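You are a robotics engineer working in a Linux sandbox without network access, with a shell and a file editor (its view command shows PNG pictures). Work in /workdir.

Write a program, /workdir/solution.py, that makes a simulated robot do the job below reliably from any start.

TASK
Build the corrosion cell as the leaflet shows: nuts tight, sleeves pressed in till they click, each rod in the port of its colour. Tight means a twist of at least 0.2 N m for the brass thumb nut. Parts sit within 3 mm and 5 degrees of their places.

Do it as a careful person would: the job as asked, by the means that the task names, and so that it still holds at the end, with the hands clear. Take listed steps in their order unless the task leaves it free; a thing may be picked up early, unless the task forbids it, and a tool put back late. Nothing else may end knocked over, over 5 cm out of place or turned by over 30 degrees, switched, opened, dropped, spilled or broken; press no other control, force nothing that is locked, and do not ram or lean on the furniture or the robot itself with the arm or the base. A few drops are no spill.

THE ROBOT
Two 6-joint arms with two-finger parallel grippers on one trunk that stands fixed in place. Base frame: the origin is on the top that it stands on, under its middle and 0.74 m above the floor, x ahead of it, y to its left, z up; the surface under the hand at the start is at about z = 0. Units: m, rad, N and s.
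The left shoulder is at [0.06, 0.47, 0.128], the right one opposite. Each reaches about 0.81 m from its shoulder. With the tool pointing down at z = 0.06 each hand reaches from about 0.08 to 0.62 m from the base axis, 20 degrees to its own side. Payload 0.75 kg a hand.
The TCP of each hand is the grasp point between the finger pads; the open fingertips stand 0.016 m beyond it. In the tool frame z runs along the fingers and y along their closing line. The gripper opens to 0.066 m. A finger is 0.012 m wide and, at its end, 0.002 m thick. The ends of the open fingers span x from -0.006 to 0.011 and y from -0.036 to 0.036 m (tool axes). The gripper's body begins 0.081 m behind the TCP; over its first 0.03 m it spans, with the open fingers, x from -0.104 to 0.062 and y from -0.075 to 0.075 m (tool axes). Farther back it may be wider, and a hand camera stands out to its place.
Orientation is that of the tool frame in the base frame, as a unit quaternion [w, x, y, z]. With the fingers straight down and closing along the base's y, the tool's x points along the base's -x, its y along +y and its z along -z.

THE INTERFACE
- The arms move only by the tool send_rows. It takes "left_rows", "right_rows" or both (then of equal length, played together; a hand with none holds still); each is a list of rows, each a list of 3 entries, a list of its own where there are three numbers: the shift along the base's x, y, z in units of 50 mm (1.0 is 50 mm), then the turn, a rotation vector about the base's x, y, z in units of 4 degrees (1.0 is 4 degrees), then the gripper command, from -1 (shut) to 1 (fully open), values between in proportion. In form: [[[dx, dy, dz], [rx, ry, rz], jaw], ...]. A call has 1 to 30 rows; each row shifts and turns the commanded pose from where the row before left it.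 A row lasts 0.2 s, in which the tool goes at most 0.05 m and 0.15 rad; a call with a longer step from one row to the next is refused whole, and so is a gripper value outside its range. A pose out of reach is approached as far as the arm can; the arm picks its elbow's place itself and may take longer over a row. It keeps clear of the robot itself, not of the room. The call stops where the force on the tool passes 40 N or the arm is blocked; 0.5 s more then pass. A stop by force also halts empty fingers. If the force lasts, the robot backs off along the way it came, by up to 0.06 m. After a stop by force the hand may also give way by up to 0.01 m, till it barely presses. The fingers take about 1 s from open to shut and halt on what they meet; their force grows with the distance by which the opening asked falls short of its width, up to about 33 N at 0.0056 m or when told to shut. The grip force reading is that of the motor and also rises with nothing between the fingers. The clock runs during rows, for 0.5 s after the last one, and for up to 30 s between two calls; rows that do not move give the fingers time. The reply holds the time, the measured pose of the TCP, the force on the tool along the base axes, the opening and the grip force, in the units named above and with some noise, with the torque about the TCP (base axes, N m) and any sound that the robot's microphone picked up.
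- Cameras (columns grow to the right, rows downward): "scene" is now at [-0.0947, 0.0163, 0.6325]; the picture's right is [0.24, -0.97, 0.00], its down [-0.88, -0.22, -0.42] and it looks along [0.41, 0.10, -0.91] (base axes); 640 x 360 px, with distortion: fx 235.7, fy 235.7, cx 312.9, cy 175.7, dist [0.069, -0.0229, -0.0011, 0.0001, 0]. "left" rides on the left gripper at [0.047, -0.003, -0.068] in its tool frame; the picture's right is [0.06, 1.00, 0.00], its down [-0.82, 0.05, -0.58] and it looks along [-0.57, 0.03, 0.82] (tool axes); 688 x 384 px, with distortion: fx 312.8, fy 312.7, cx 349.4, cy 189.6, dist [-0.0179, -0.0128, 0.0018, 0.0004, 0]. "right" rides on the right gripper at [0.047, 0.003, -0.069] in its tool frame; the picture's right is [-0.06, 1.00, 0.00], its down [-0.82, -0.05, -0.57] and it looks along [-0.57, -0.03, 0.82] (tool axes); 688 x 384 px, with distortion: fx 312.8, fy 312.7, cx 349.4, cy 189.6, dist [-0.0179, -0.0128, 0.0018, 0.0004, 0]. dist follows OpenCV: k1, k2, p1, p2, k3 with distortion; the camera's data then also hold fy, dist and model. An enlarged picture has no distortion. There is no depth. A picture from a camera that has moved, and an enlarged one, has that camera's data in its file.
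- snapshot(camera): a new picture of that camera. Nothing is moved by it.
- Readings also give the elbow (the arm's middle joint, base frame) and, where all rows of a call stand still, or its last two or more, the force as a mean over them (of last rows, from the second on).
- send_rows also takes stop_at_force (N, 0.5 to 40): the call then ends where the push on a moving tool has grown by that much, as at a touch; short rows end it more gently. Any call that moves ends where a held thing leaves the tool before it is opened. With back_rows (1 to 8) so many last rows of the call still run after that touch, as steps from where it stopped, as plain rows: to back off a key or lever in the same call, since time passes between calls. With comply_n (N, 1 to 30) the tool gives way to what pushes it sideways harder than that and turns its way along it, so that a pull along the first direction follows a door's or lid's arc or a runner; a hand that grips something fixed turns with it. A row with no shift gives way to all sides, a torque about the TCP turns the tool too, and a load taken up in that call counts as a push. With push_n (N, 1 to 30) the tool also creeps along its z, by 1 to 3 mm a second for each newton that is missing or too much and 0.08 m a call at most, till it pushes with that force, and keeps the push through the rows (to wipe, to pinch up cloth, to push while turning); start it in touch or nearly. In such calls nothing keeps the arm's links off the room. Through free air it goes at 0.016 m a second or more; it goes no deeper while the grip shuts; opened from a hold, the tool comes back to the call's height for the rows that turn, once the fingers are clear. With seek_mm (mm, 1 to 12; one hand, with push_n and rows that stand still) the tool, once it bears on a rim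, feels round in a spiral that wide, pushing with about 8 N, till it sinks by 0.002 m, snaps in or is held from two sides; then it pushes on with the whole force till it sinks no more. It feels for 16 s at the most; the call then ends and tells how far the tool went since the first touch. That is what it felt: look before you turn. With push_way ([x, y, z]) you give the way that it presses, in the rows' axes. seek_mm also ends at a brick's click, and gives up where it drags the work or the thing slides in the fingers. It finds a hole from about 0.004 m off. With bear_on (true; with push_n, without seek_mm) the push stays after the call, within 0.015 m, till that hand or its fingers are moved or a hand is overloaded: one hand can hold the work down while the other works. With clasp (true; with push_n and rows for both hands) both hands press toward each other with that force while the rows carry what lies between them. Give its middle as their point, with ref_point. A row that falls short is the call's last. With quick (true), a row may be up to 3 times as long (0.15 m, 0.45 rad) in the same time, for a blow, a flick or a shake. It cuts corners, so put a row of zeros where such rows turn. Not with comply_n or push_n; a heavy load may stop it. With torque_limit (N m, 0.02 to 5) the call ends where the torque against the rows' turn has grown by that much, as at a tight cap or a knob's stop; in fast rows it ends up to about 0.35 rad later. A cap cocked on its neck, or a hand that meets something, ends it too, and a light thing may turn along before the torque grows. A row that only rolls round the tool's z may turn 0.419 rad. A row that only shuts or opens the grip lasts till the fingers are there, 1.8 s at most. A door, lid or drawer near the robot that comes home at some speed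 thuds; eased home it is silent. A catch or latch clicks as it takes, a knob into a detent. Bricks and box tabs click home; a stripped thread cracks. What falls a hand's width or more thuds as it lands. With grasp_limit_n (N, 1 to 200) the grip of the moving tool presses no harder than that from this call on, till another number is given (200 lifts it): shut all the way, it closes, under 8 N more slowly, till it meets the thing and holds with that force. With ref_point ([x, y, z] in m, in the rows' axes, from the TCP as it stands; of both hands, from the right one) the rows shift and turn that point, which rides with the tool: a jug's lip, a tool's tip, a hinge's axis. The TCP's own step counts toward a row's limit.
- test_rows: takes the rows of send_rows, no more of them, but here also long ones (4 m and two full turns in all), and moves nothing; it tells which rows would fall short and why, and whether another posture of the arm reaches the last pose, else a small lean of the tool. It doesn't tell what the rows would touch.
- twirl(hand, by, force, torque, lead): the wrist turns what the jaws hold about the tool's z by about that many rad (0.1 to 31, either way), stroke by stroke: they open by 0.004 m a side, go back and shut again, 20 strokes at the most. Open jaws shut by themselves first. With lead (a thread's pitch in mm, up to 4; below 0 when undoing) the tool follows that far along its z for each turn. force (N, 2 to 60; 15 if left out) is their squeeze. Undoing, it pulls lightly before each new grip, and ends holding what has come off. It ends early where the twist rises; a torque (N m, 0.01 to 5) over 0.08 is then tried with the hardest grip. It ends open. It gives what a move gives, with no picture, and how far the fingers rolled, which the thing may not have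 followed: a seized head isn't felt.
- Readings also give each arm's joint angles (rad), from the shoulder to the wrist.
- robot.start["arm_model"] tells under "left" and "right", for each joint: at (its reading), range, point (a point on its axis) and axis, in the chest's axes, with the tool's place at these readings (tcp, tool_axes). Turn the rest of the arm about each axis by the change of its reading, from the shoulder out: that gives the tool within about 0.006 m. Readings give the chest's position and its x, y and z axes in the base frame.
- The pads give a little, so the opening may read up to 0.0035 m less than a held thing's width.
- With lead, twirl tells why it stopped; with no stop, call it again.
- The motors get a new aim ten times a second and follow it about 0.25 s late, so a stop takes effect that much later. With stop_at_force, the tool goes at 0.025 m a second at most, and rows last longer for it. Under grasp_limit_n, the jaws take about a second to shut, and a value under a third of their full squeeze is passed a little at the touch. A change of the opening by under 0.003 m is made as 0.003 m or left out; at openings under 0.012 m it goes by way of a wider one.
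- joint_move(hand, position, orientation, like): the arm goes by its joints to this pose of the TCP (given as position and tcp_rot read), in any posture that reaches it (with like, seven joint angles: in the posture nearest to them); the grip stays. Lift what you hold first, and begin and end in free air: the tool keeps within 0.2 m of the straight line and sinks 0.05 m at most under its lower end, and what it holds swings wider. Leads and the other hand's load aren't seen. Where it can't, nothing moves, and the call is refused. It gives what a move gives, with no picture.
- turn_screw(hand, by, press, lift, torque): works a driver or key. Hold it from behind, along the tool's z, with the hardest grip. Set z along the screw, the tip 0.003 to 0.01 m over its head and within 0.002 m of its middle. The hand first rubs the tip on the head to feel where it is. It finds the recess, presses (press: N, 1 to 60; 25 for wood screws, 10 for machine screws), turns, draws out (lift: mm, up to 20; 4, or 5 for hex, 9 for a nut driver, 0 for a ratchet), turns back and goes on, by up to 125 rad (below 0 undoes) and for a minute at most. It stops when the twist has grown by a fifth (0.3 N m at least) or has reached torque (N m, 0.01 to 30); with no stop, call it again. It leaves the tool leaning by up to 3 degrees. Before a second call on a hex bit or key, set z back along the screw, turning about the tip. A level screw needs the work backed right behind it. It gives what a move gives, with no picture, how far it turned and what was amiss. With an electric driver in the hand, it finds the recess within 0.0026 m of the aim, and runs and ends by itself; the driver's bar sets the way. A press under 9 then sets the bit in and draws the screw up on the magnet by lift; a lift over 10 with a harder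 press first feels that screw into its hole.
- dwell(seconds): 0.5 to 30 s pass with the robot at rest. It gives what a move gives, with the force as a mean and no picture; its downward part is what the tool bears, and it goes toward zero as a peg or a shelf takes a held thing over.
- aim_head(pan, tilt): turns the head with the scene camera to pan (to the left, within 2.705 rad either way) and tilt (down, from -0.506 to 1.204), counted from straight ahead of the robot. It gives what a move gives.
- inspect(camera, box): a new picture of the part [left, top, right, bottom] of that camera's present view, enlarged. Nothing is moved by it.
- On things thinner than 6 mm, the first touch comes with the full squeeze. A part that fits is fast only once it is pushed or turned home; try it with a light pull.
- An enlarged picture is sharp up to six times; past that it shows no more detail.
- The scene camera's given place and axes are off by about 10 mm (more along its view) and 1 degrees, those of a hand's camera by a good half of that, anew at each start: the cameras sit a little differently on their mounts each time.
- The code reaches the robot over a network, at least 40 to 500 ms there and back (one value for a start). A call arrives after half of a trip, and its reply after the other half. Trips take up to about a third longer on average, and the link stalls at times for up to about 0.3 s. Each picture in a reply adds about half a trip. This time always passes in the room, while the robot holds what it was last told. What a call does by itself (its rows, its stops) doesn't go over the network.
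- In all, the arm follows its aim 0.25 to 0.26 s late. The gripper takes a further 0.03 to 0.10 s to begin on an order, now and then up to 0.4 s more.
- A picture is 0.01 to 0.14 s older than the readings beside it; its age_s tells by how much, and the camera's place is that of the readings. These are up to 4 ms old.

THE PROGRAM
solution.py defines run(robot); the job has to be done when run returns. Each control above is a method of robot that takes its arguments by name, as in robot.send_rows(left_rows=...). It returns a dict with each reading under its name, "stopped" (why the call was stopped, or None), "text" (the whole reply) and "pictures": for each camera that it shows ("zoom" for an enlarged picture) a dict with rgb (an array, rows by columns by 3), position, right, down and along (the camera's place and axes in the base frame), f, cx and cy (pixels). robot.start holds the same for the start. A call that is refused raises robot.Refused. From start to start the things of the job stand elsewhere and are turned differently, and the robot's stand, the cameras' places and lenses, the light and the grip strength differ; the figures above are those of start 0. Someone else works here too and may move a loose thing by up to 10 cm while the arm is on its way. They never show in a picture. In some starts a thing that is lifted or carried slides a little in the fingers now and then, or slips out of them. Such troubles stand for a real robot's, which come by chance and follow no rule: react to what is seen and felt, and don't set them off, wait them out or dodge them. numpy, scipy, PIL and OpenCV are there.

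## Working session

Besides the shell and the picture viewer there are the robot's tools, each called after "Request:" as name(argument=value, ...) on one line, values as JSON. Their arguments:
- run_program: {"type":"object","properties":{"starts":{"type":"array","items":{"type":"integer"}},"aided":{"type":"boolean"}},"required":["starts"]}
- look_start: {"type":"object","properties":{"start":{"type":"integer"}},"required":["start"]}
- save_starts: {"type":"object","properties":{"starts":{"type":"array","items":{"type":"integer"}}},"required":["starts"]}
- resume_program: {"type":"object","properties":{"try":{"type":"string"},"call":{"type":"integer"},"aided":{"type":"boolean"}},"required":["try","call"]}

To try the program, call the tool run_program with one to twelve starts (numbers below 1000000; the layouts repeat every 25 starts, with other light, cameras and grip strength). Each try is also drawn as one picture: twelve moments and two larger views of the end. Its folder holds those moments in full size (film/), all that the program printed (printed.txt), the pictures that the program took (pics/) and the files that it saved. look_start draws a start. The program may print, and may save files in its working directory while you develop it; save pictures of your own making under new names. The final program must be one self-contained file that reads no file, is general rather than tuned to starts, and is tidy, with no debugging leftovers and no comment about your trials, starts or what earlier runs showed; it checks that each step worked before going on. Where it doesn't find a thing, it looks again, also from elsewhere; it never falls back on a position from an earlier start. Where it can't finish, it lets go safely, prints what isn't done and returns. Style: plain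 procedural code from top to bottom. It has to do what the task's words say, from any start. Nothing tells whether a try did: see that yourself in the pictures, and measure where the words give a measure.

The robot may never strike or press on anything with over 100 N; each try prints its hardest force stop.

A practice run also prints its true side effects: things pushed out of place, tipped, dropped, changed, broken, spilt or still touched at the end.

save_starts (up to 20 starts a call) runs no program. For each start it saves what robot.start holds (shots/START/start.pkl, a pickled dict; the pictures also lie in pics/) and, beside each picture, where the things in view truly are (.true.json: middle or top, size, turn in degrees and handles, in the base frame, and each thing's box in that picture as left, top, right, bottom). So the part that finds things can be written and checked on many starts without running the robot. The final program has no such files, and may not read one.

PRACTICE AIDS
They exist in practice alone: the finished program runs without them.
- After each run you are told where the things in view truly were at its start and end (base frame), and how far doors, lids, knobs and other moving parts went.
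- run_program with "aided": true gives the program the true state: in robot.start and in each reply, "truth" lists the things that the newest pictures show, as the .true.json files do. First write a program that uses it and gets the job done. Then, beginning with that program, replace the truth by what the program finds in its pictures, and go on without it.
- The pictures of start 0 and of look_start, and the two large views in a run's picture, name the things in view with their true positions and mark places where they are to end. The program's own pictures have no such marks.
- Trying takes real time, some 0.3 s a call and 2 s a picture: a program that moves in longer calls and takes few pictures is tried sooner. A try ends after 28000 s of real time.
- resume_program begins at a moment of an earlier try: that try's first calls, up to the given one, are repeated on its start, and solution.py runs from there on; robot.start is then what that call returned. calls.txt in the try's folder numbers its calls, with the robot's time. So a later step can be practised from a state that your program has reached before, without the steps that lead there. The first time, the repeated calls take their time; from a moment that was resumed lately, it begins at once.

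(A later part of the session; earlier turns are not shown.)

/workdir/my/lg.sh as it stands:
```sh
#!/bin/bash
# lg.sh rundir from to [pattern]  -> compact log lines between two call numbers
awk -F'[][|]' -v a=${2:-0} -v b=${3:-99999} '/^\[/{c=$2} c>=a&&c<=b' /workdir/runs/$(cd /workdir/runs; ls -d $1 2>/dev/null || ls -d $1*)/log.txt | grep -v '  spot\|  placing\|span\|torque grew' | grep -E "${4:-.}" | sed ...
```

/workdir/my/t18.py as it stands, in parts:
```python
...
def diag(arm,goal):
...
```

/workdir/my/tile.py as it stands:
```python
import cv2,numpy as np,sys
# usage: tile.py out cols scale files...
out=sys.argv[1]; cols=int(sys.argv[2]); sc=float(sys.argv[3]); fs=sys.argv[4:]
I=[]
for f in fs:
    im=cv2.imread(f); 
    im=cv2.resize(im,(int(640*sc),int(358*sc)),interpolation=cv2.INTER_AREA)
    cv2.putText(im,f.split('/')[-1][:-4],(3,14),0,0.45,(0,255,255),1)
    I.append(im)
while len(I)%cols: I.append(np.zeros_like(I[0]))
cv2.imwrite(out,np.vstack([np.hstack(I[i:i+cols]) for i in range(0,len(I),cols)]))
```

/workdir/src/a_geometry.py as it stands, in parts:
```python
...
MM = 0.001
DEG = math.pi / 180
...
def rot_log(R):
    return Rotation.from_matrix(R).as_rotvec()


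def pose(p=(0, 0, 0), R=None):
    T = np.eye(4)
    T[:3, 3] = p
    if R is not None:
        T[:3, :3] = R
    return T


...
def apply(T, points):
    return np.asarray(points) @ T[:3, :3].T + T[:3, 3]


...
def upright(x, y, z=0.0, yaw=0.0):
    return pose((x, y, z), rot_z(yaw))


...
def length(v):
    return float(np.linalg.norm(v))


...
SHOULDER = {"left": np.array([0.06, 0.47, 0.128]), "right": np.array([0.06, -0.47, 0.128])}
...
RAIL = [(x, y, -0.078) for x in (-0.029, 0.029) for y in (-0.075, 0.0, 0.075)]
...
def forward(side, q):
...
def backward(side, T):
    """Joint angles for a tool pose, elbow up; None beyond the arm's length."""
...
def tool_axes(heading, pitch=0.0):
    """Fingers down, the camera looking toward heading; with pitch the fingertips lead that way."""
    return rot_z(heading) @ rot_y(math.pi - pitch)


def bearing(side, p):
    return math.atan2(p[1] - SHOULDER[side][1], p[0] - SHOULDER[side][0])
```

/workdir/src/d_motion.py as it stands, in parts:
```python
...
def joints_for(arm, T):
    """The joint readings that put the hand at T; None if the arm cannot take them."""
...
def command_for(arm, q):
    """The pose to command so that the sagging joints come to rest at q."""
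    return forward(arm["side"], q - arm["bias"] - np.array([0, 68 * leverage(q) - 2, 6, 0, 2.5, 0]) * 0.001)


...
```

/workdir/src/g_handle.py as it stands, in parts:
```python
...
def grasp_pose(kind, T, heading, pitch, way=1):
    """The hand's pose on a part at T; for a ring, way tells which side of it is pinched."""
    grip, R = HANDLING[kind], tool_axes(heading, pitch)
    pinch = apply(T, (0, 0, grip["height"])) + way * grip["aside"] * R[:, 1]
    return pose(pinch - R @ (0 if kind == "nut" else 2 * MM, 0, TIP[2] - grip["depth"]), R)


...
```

```bash
cd /workdir && W=170 my/lg.sh 033_start17 152 168; W=170 my/lg.sh 033_start17 204 250 | grep -v line_up; python3 my/tile.py my/o1.png 2 0.9 runs/033_start17/dbg/03[6789]_load_lid.jpg runs/033_start12/dbg/0{49,50}_load_lid.jpg
```

```text
153 measure stand #30 (170.6 -2.4 0.1 | 0.1 0 163.0) 0.73 T 173 -2 z 0..120 74.0
154 measure gasket #31 (171.7 -4.0 83.3 | 0 0.0 -87.0) 0.97 T 174 -4 z 83..94 -173.0
154 seated gasket [ 0.29 -0.17 0.17]
154 STEP install_next ['lid'] 
154 PLAN lid left [310. 0.] 0.809031838381067
156 measure stand #32 (171.0 -2.7 0.1 | 0.1 0.1 163.0) 0.74 T 173 -2 z 0..120 74.0
158 measure lid #33 (264.3 370.0 -0.6 | 0.2 0 157.8) 0.99 T 262 371 z 0..28 69.0
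160 closed in (0.7 -0.2 -0.1 | 0 0 0.2)
161 measure lid #34 (264.0 369.8 -0.4 | 0.3 0 157.8) 0.87 T 262 371 z 0..28 69.0
162 closed 0.0284 33.0
164 load lid #35 0.89 [ 0.25 -0.23 0.56 0.38 0.22 0.09] (261.2 371.8 38.5 | 0.6 0 158.1) T 259 373 z 38..67 69.0
166 load lid #36 0.89 [ 0.03 0.01 -0.03 0. -0.04 -0.01] (174.5 -5.0 147.0 | -0.3 0.7 162.7) T 177 -4 z 146..176 73.0
207 load lid #41 0.96 [-0.01 -0.01 0.02 0.01 0.06 0.02] (267.7 367.7 13.3 | -2.1 1.0 157.8) T 265 369 z 10..46 69.0
208 dipped to -4.6 of -5.0 [-2.51 1.63 -4.62] [-1.6 1.2 -3.8]
208 lowered to 0.4 [-2.51 1.63 0.38] drift [0. 0. 0.]
211 STEP install_next ['lid'] 
211 PLAN lid left [280. 0.] 0.8251388010110862
213 measure stand #42 (172.5 -2.8 0.1 | 0 0.1 163.0) 0.71 T 175 -2 z 0..120 74.0
215 measure lid #43 (261.5 370.8 -0.3 | 0.2 0.1 157.8) 1.00 T 259 372 z 0..28 69.0
219 closed in (-0.2 0.2 -0.2 | 0 0.1 0.3)
220 measure lid #44 (261.4 370.7 -0.4 | 0.4 0.1 157.7) 0.90 T 259 372 z 0..28 69.0
221 closed 0.0283 32.8
223 load lid #45 0.91 [-0. 0.32 -0. 0.42 0.09 0.08] (260.5 371.9 38.3 | 0.7 -0.2 157.6) T 258 373 z 38..67 68.0
225 load lid #46 0.91 [ 0.03 -0. -0. -0.02 -0.04 0.01] (176.8 -3.3 147.9 | 0.1 0.3 162.9) T 179 -3 z 147..176 74.0
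228 load lid #47 0.90 [-0. 0.01 0. 0.01 0.01 0.01] (172.9 -2.8 127.7 | -0.2 0.8 162.9) T 175 -2 z 126..157 74.0
229 dipped to -11.4 of -10.0 [ -0.29 0.65 -11.36] [-0.2 0.5 -3.4]
230 sink [-1.32 0.29 1.93] [ 2.5 -9.4 4.8] 0.0283
230 lowered to -0.1 [-1.35 0.16 -0.08] drift [0. 0. 0.]
235 measure lid #48 (172.9 -2.5 93.9 | 0 0.2 162.9) 0.97 T 175 -2 z 94..122 73.0
235 seated lid [ 0.38 0.27 -0.19]
235 STEP install_next ['nut'] 
235 PLAN nut right [140. 0.] 2.057516359408161
239 measure nut #49 (297.0 -182.0 0 | 0 0 -0.0) 0.82 T 300 -180 z 0..15 155.0
243 closed in (-1.2 0 0 | 0 0 -0.3)
244 measure nut #50 (297.0 -182.2 -0.4 | 0 0 -0.0) 0.83 T 300 -180 z 0..15 155.0
245 closed 0.0259 33.1
247 load nut #51 0.82 [-0.14 -0.47 0.44 -0.27 -1.46 0. ] (296.1 -180.5 38.8 | 1.2 -0.5 -0.0) T 300 -179 z 40..55 155.0
249 load nut #52 0.82 [-0.02 0.02 0.09 0. 0.03 0. ] (110.4 15.5 157.1 | 0.2 0 -57.0) T 113 16 z 158..174 97.0
250 measure lid #53 (172.7 -3.2 93.6 | 0.2 -0.2 162.9) 0.96 T 175 -2 z 94..122 73.0
```

View /workdir/my/o1.png

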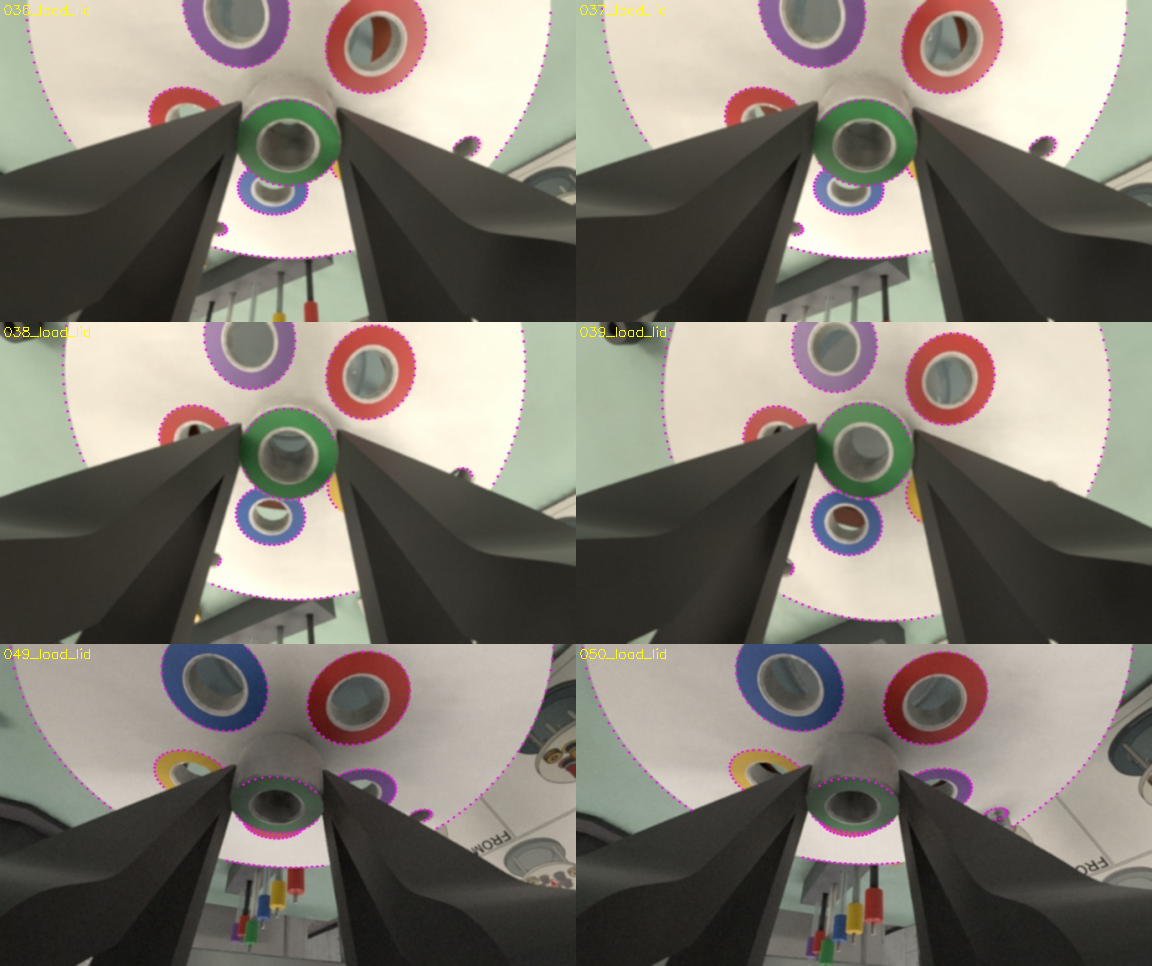

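```bash
cd /workdir && cat my/dev.py; grep -E 'spot nut|search view|scene view|PLAN' runs/033_start10/log.txt | awk '{print}' | grep -E 'view|PLAN|0\.[4-9][0-9]$' | tail -50 | cut -c1-130; grep -n 'turns=' src/*; grep -A22 'stock' runs/033_start10/log.txt | head -24 | cut -c1-120
```

```text
import sys,pickle,glob,os
for f in sorted(glob.glob('/workdir/src/[a-z]_*.py')): exec(compile(open(f).read(),f,'exec'))
np.set_printoptions(precision=2,suppress=True,linewidth=200)
def draw(view,items,sc=1,gamma=1.0):
    im=(255*(np.clip(view['rgb'][:,:,::-1],0,255)/255)**gamma).astype(np.uint8); im=cv2.resize(im,None,fx=sc,fy=sc,interpolation=cv2.INTER_CUBIC)
    for k,it in enumerate(items):
        P=apply(it[1],outline(it[0],it[1],view,it[2] if len(it)>2 else (),spacing=6)[0]) if isinstance(it,tuple) else it
        for u in project(view,P):
            if abs(u).max()<3000: cv2.circle(im,tuple(int(v) for v in ((u+0.5)*sc-0.5)*8),6,[(255,0,255),(0,255,255),(255,255,0)][k%3],-1,cv2.LINE_AA,3)
    return im
def sheet(I,cols,name='/workdir/my/a.png',size=None):
    size=size or I[0].shape[1::-1]; I=[cv2.resize(i,size,interpolation=cv2.INTER_AREA) for i in I]
    while len(I)%cols: I.append(np.zeros_like(I[0]))
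    cv2.imwrite(name,np.vstack([np.hstack(I[i:i+cols]) for i in range(0,len(I),cols)]))

def fmt(T): return '(%.1f %.1f %.1f | tilt %.2f %.2f yaw %.2f)'%(*(T[:3,3]*1000),T[0,2]/DEG,T[1,2]/DEG,yaw_of(T)/DEG)
def load_view(f,camera=None):
    d=pickle.load(open(f,'rb')); pic=dict(d['pic'],rgb=cv2.imdecode(d['jpg'],cv2.IMREAD_COLOR))
    v=make_view(pic,d['camera'] if camera is None else camera); v.update({k:x for k,x in d.items() if k not in('jpg','hidden','camera','pic')}); v['raw']=pic
    v['hidden']=None if d['hidden'] is None else cv2.imdecode(d['hidden'],0)
    return v
[217|411|630]   spot nut [ 556. -620.] (549.0 -618.4 -0.7 | tilt -0.0 -0.0 yaw -0.0) 0.42
[217|411|631]   spot nut [ 468. -284.] (464.3 -288.6 -0.7 | tilt -0.1 0.0 yaw -0.0) 0.40
[219|417|636] search view #50
[219|417|637]   spot nut [226. 196.] (220.1 195.7 -2.4 | tilt -0.0 0.0 yaw -0.0) 0.50
[219|417|637]   spot nut [184. 204.] (187.0 196.3 1.0 | tilt 0.0 0.0 yaw -0.0) 0.43
[219|417|637]   spot nut [142. 198.] (141.8 197.5 -3.0 | tilt -0.0 -0.0 yaw 0.0) 0.43
[221|421|641] search view #51
[221|421|642]   spot nut [ 408. -140.] (404.8 -136.5 -2.2 | tilt -0.0 0.0 yaw -0.0) 0.47
[223|427|648] search view #52
[226|438|660] search view #53
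[226|438|660]   spot nut [ 130. -276.] (130.2 -267.9 0.6 | tilt -0.0 0.0 yaw -0.0) 0.53
[226|438|662] PLAN nut right [50.  0.] 2.0126767710396702
[242|460|688] scene view #55
[244|472|696] search view #56
[244|472|698]   spot nut [632.  -4.] (627.0 0.7 -1.2 | tilt -0.0 0.0 yaw -0.0) 0.47
[246|476|702] search view #57
[246|476|703]   spot nut [ 472. -298.] (472.5 -292.1 0.7 | tilt 0.0 -0.0 yaw -0.0) 0.40
[248|482|711] search view #58
[250|486|716] search view #59
[250|486|717]   spot nut [212. 178.] (209.0 179.8 -3.5 | tilt -0.0 -0.0 yaw -0.0) 0.47
[250|486|717]   spot nut [168. 188.] (167.1 187.6 -2.4 | tilt -0.0 -0.0 yaw 0.0) 0.43
[250|486|717]   spot nut [196. 184.] (200.2 176.9 0.2 | tilt -0.0 0.0 yaw 0.0) 0.47
[252|491|722] search view #60
[252|491|722]   spot nut [630. -82.] (624.2 -86.0 4.2 | tilt 0.1 -0.0 yaw 0.0) 0.50
[252|491|722]   spot nut [630. -44.] (623.2 -47.8 1.0 | tilt 0.0 -0.0 yaw -0.0) 0.43
[252|491|722]   spot nut [628. -60.] (632.7 -54.5 0.4 | tilt 0.0 -0.1 yaw -0.0) 0.43
[252|491|723]   spot nut [608. -78.] (600.6 -81.2 -3.4 | tilt -0.0 0.0 yaw -0.0) 0.62
[252|491|725] PLAN nut right [20.  0.] 2.010147335575227
[276|532|782] PLAN nut right [20.  0.] 2.0101211331660243
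[302|576|843] PLAN nut None None inf
[302|576|878] PLAN nut None None inf
[302|576|903] PLAN nut None None inf
[304|610|955] PLAN nut None None inf
[304|610|986] PLAN nut None None inf
[304|610|1017] PLAN nut None None inf
[306|644|1065] PLAN nut None None inf
[306|644|1087] PLAN nut None None inf
[306|644|1116] PLAN nut None None inf
[308|676|1169] PLAN nut None None inf
[308|676|1201] PLAN nut None None inf
[308|676|1233] PLAN nut None None inf
[310|709|1287] PLAN nut None None inf
[310|709|1309] PLAN nut None None inf
[310|709|1337] PLAN nut None None inf
[312|741|1391] PLAN nut None None inf
[312|741|1422] PLAN nut None None inf
[312|741|1451] PLAN nut None None inf
[314|773|1494] PLAN nut None None inf
[314|773|1527] PLAN nut None None inf
[314|773|1558] PLAN nut None None inf
src/c_vision.py:200:def search_model(view, model, guess, radius, doubt, others=(), turns=(0.0,), count=4):
[75|134|261] stock 
   leaflet (460.0 126.0 0.0 | tilt 0.0 0.0 yaw 0.0)  
   rack (348.0 -248.0 0.0 | tilt 0.0 0.0 yaw -8.0)  
   stand (168.3 -30.0 0.0 | tilt 0.0 0.0 yaw -102.7) TRUE 165 -29 z 0..120 yaw 168.0 
   jar (204.9 161.3 0.0 | tilt 0.0 0.0 yaw -0.0) TRUE 198 162 z 0..82 yaw -71.0 
   gasket (365.5 182.9 0.0 | tilt 0.0 0.0 yaw 0.0) TRUE 359 186 z 0..11 yaw -109.0 
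   lid (264.5 368.8 0.0 | tilt 0.0 0.0 yaw -173.4) TRUE 255 371 z 0..28 yaw 97.0 
   nut (260.7 -168.7 0.0 | tilt 0.0 0.0 yaw 0.0) TRUE 259 -167 z 0..15 yaw 108.0 
   nut (460.7 -292.0 0.0 | tilt 0.0 0.0 yaw 0.0) TRUE 461 -288 z 0..15 yaw -121.0 
   nut (534.6 -272.7 0.0 | tilt 0.0 0.0 yaw 0.0) TRUE 535 -268 z 0..15 yaw 122.0 
   sleeve (329.2 28.5 0.0 | tilt 0.0 0.0 yaw -0.0) TRUE 325 31 z 0..23 yaw -135.0 
   sleeve (254.2 -421.2 0.0 | tilt 0.0 0.0 yaw 0.0) TRUE 256 -421 z 0..23 yaw 96.0 
   sleeve (171.7 -213.0 0.0 | tilt 0.0 0.0 yaw -0.0) TRUE 171 -213 z 0..23 yaw 94.0 
   sleeve (322.5 84.1 0.0 | tilt 0.0 0.0 yaw -0.0) TRUE 325 31 z 0..23 yaw -135.0 
   sleeve (315.6 -20.8 0.0 | tilt 0.0 0.0 yaw 0.0) TRUE 325 31 z 0..23 yaw -135.0 
   sleeve (112.0 -318.8 0.0 | tilt 0.0 0.0 yaw 0.0)  
   green rod (344.8 -270.8 6.0 | tilt 0.0 0.0 yaw 0.0) TRUE 348 -269 z 6..147 yaw -97.0 
   red rod (364.0 -134.1 6.0 | tilt 0.0 0.0 yaw 0.0) TRUE 365 -132 z 6..129 yaw -97.0 
   red rod (338.4 -316.3 6.0 | tilt 0.0 0.0 yaw 0.0) TRUE 342 -315 z 6..129 yaw -97.0 
   yellow rod (357.6 -179.7 6.0 | tilt 0.0 0.0 yaw 0.0) TRUE 354 -223 z 6..129 yaw -97.0 
   blue rod (351.2 -225.2 6.0 | tilt 0.0 0.0 yaw 0.0) TRUE 354 -223 z 6..129 yaw -97.0 
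   purple rod (332.0 -361.9 6.0 | tilt 0.0 0.0 yaw 0.0) TRUE 342 -315 z 6..129 yaw -97.0
[75|134|261] STEP install_next ['jar'] 
```

```bash
cd /workdir && cp -r src my/backup/src_033b && cat > my/t40.py <<'E'
exec(open('/workdir/my/dev.py').read())
def note(*a): pass
d=pickle.load(open('runs/033_start14/states/489.pkl','rb')); job=d['job']; arm=job['arms'][0]
P=upright(0.1372,-0.375,0,0)
T=grasp_pose('sleeve',P,50*DEG,-15*DEG)
for name,X in (('true',T),('nominal',forward('right',joints_for(arm,T))),('command',command_for(dict(arm,bias=np.zeros(6)),joints_for(arm,T)))):
    r=apply(X,RAIL)-SHOULDER['right']; print(name,np.hypot(r[:,0],r[:,1])*1e3,r[:,2]*1e3)
print(joints_for(arm,T),arm['offsets'])
E
python3 my/t40.py; grep -h "robot's body" runs/03[23]_start*/log.txt | cut -c1-220; grep -c "robot's body" runs/03[23]_start*/log.txt | grep -v ':0'
```

```text
true [189.99 175.39 191.51 139.95 119.37 142.  ] [-33.06 -33.06 -33.06 -18.04 -18.04 -18.04]
nominal [185.84 177.9  200.   133.61 122.05 152.25] [-34.25 -31.88 -29.5  -19.95 -17.58 -15.2 ]
command [188.15 180.36 202.24 135.62 124.33 154.15] [-32.21 -29.76 -27.31 -18.65 -16.2  -13.75]
[ 0.88 -0.31  2.66  0.06  1.04  0.04] [ 0.    0.    0.   -0.06  0.01 -0.03]
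[495|1023|1651]    > send_rows F [0.0, 0.0, 4.6] w 0.0339 | right hand out of reach, approached as far as the arm can: row 4 (row 4: the arm would meet the robot's body; short by 0.006 m and 0.0 rad)
[496|1024|1652]    > send_rows F [0.4, 0.9, 3.7] w 0.0339 | right hand out of reach, approached as far as the arm can: row 1 (row 1: the arm would meet the robot's body; short by 0.011 m and 0.017 rad)
[497|1025|1653]    > send_rows F [1.0, 1.0, 4.1] w 0.0339 | right hand out of reach, approached as far as the arm can: row 1 (row 1: the arm would meet the robot's body; short by 0.01 m and 0.017 rad)
[498|1026|1653]    > send_rows F [-0.6, 0.0, 4.6] w 0.0339 | right hand out of reach, approached as far as the arm can: row 1 (row 1: the arm would meet the robot's body; short by 0.008 m and 0.017 rad)
[499|1027|1654]    > send_rows F [0.1, 0.7, 3.4] w 0.0339 | right hand out of reach, approached as far as the arm can: row 1 (row 1: the arm would meet the robot's body; short by 0.01 m and 0.017 rad)
runs/033_start14/log.txt:5
```

```bash
cd /workdir && grep -H 'load jar' runs/03[23]_start*/log.txt | python3 -c "
import sys,re
last=None
for l in sys.stdin:
    m=re.search(r'(\d+_start\d+).*load jar (#\d+) (\S+) \[(.*?)\] \((\S+) (\S+) (\S+) \| tilt (\S+) (\S+).*TRUE \S+ \S+ z (\d+)\.\.(\d+)',l)
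    if not m: continue
    if m[1]!=last: print(); print(m[1],end=' '); last=m[1]
    a,b=int(m[10]),int(m[11]); import math
    print('%s sh%s dz%.1f tilt%.1f/%.1f |'%(m[2],m[3],float(m[7])-((a+b)/2-41),math.hypot(float(m[8]),float(m[9])),(b-a-82)/100*57.3),end=' ')
"; python3 my/tile.py my/o1.png 2 0.9 runs/033_start10/dbg/0{17,18,20,21}_load_jar.jpg
```

```text
032_start0 #17 sh0.58 dz-1.6 tilt0.8/0.6 | #18 sh0.58 dz-1.0 tilt0.4/1.7 | #20 sh0.52 dz0.0 tilt1.2/1.1 | 
032_start11 #29 sh0.56 dz-1.8 tilt0.4/1.1 | #30 sh0.54 dz-0.2 tilt1.0/1.1 | #32 sh0.46 dz0.7 tilt1.3/1.7 | 
032_start13 #17 sh0.66 dz2.5 tilt1.0/1.1 | #18 sh0.63 dz1.3 tilt0.3/0.6 | #20 sh0.63 dz1.7 tilt0.4/1.1 | 
032_start16 #17 sh0.57 dz-0.1 tilt0.4/1.1 | #18 sh0.58 dz-2.0 tilt1.5/1.1 | #20 sh0.60 dz-0.6 tilt2.2/0.6 | 
032_start18 #19 sh0.64 dz0.5 tilt0.5/0.6 | #20 sh0.60 dz-1.7 tilt0.3/0.6 | #22 sh0.55 dz-1.3 tilt0.7/1.1 | 
032_start19 #17 sh0.51 dz-1.0 tilt0.6/1.1 | #18 sh0.55 dz0.1 tilt0.3/0.6 | #20 sh0.57 dz0.6 tilt1.2/1.1 | 
032_start2 #17 sh0.62 dz0.6 tilt2.0/1.1 | #18 sh0.59 dz0.8 tilt0.4/1.7 | #20 sh0.55 dz-1.3 tilt1.8/2.3 | 
032_start3 #15 sh0.57 dz2.2 tilt0.4/0.6 | #16 sh0.62 dz-0.7 tilt1.5/1.1 | #18 sh0.59 dz-1.4 tilt1.3/1.1 | 
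032_start4 #17 sh0.53 dz-1.5 tilt0.7/0.6 | #18 sh0.48 dz-0.8 tilt2.4/1.1 | #20 sh0.50 dz-3.8 tilt1.6/4.6 | 
032_start5 #19 sh0.58 dz0.9 tilt0.6/1.1 | #20 sh0.52 dz0.4 tilt0.1/0.6 | #22 sh0.49 dz-1.4 tilt2.1/1.1 | 
032_start7 #17 sh0.57 dz0.9 tilt1.5/0.6 | #18 sh0.62 dz1.2 tilt0.6/1.1 | #20 sh0.55 dz0.7 tilt1.2/3.4 | 
032_start9 #19 sh0.53 dz0.0 tilt0.6/0.6 | #20 sh0.55 dz-1.0 tilt0.5/0.6 | #22 sh0.56 dz-0.6 tilt1.2/1.7 | 
033_start10 #17 sh0.62 dz0.7 tilt0.6/0.6 | #18 sh0.48 dz5.8 tilt0.6/2.9 | #20 sh0.52 dz6.1 tilt2.3/0.6 | #21 sh0.58 dz2.0 tilt2.8/3.4 | 
033_start12 #26 sh0.66 dz2.1 tilt0.2/1.1 | #27 sh0.65 dz0.7 tilt0.8/1.7 | #29 sh0.64 dz1.8 tilt1.9/1.7 | 
033_start14 #17 sh0.46 dz-2.1 tilt1.4/1.7 | #18 sh0.51 dz-2.1 tilt0.8/1.7 | #20 sh0.50 dz-0.6 tilt2.7/1.1 | 
033_start15 #20 sh0.66 dz1.1 tilt0.4/0.6 | #21 sh0.66 dz1.8 tilt0.4/0.6 | #23 sh0.63 dz2.2 tilt1.8/1.7 | 
033_start17 #17 sh0.64 dz-0.3 tilt0.7/1.1 | #18 sh0.59 dz1.2 tilt1.5/1.1 | #20 sh0.61 dz2.5 tilt0.1/0.6 | 
033_start26 #17 sh0.65 dz-1.2 tilt0.5/0.6 | #18 sh0.63 dz-0.6 tilt0.2/0.0 | #20 sh0.57 dz-0.7 tilt1.1/0.6 | 
033_start38 #17 sh0.59 dz1.0 tilt1.4/1.1 | #18 sh0.67 dz1.4 tilt0.4/1.1 | #20 sh0.60 dz1.1 tilt1.3/1.7 | 
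033_start44 #17 sh0.63 dz0.9 tilt1.0/0.6 | #18 sh0.58 dz2.3 tilt1.7/0.6 | #20 sh0.48 dz-1.0 tilt2.4/3.4 | 
033_start6 #17 sh0.58 dz1.9 tilt0.4/0.6 | #18 sh0.54 dz2.1 tilt0.8/1.1 | #20 sh0.46 dz1.0 tilt1.4/1.7 | 
033_start8 #17 sh0.67 dz-0.8 tilt0.4/1.1 | #18 sh0.64 dz-0.6 tilt0.2/1.1 | #20 sh0.65 dz1.5 tilt0.1/1.1 | 
```

View /workdir/my/o1.png

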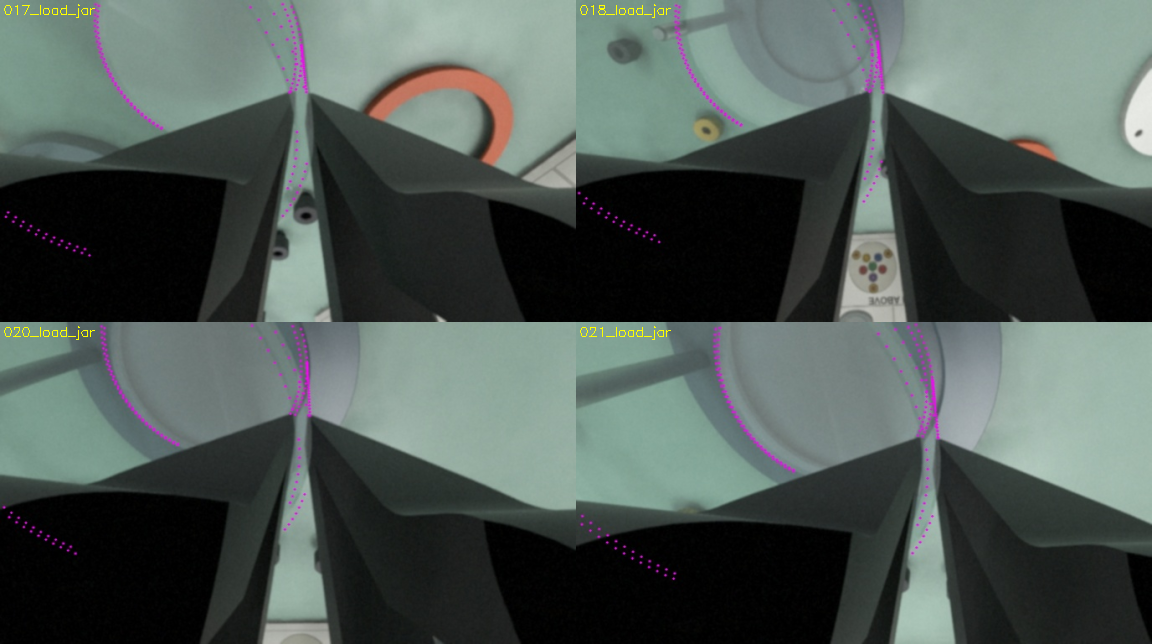

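```bash
cd /workdir && cat > my/t41.py <<'E'
exec(open('/workdir/my/dev.py').read())
from scipy.optimize import least_squares
seqs=[]
for f in sorted(glob.glob('runs/03[23]_start*/log.txt')):
    cur=None
    for l in open(f):
        m=re.search(r'PLAN sleeve (left|right) \[\s*(\S+)\s+(\S+?)\s*\]',l)
        if m: cur=dict(side=m[1],pitch=float(m[3]),rows=[],p=None,f=f); continue
        if 'PLAN' in l or 'TROUBLE' in l: cur=None
        if cur is None: continue
        m=re.search(r'load sleeve \S+ \S+ \[.*?\] \((\S+) (\S+) (\S+)',l)
        if m: cur['p']=np.array([float(m[1]),float(m[2]),110])*MM
        if 'snap' in l:
            if len(cur['rows'])>=3 and cur['pitch']==0: seqs.append(cur)
            cur=None; continue
        m=re.search(r'sink \[(.*?)\] \[(.*?)\]',l)
        if m: cur['rows'].append(np.r_[np.array(m[1].split(),float)*MM,np.array(m[2].split(),float)])
def jac(side,q):
    T=forward(side,q); return np.stack([np.r_[(X[:3,3]-T[:3,3]),rot_log(X[:3,:3]@T[:3,:3].T)]/1e-5 for e in np.eye(6) for X in [forward(side,q+1e-5*e)]],1)
for s in seqs:
    s['q']=backward(s['side'],pose(s['p']+(0,0,0.018),tool_axes(bearing(s['side'],s['p'])))); s['J']=jac(s['side'],s['q']); s['rows']=np.array(s['rows'])[1:]
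seqs=[s for s in seqs if len(s['rows'])>=2]
def res(k):
    out=[]
    for s in seqs:
        Ji=np.linalg.inv(s['J']); K=(Ji.T@np.diag([k[0],k[1],k[2],11,k[3],8.6])@Ji)[:3,:3]
        e=s['rows'][:,3:]-s['rows'][:,:3]@K.T; out+=list((e-e.mean(0)).ravel())
    return np.array(out)
r=least_squares(res,[100,100,60,11],loss='soft_l1'); print(len(seqs),r.x,np.std(r.fun))
k=r.x
for s in seqs[::4]:
    Ji=np.linalg.inv(s['J']); K=(Ji.T@np.diag([k[0],k[1],k[2],11,k[3],8.6])@Ji)[:3,:3]/1000; b=bearing(s['side'],s['p']); u=np.array([math.cos(b),math.sin(b),0])
    R=s['rows']; print('r %.2f'%length((s['p']-SHOULDER[s['side']])[:2]),'Kzz %.2f Krz %.2f Krr %.2f'%(K[2,2],u@K[:,2],u@K@u),'dz',R[:,2]*1e3,'Fz',R[:,5],'Fr',R[:,3:]@u,'dr',R[:,:3]@u*1e3)
E
python3 my/t41.py
```

```text
42 [ 82.73 236.96 -72.66 140.12] 3.210187329993512
r 0.44 Kzz 1.04 Krz -0.70 Krr 1.19 dz [12.31 17.14] Fz [12.8 17.7] Fr [-4.84 -9.71] dr [-0.61 -0.22]
r 0.52 Kzz 0.80 Krz -0.45 Krr 1.81 dz [12.19 18.08 22.33] Fz [ 5.5 17.4 19.8] Fr [-10.2    3.06  -0.84] dr [0.37 0.57 0.37]
r 0.46 Kzz 0.98 Krz -0.65 Krr 1.24 dz [13.59 17.4 ] Fz [12.5 17.9] Fr [-3.34 -3.75] dr [-0.77 -0.68]
r 0.47 Kzz 0.95 Krz -0.62 Krr 1.29 dz [11.22 17.34] Fz [ 9.3 13.6] Fr [-5.21 -3.63] dr [1.03 0.97]
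r 0.53 Kzz 0.74 Krz -0.33 Krr 2.40 dz [12.56 17.22 22.22] Fz [ 4.7 16.4 13.2] Fr [-10.69   1.   -16.3 ] dr [-0.77 -0.33 -0.23]
r 0.52 Kzz 0.79 Krz -0.44 Krr 1.88 dz [13.   16.96] Fz [ 7.2 15.7] Fr [-9.02  1.23] dr [1.5  1.39]
r 0.49 Kzz 0.88 Krz -0.56 Krr 1.43 dz [ 6.84  7.99 12.25 17.84 21.79] Fz [ 1.6 -2.3 14.5 10.  16.4] Fr [ -6.34 -12.74   1.52 -10.83 -13.83] dr [-0.15 -1.19 -0.59 -0.42 -0.37]
r 0.50 Kzz 0.84 Krz -0.52 Krr 1.55 dz [12.69 16.34] Fz [ 6.1 17.3] Fr [-13.57   0.06] dr [-1.14 -0.37]
r 0.46 Kzz 0.98 Krz -0.65 Krr 1.24 dz [ 7.58 12.46 17.09] Fz [ 6.6 16.3 18. ] Fr [-4.   -0.57 -5.82] dr [-0.76 -0.6  -0.67]
r 0.52 Kzz 0.79 Krz -0.44 Krr 1.85 dz [ 6.76 12.05] Fz [9.6 9.9] Fr [10.49 -4.82] dr [-0.35 -0.57]
r 0.54 Kzz 0.73 Krz -0.25 Krr 2.79 dz [ 6.78 12.16] Fz [1.1 9.8] Fr [-9.31  4.41] dr [0.6  1.23]
```

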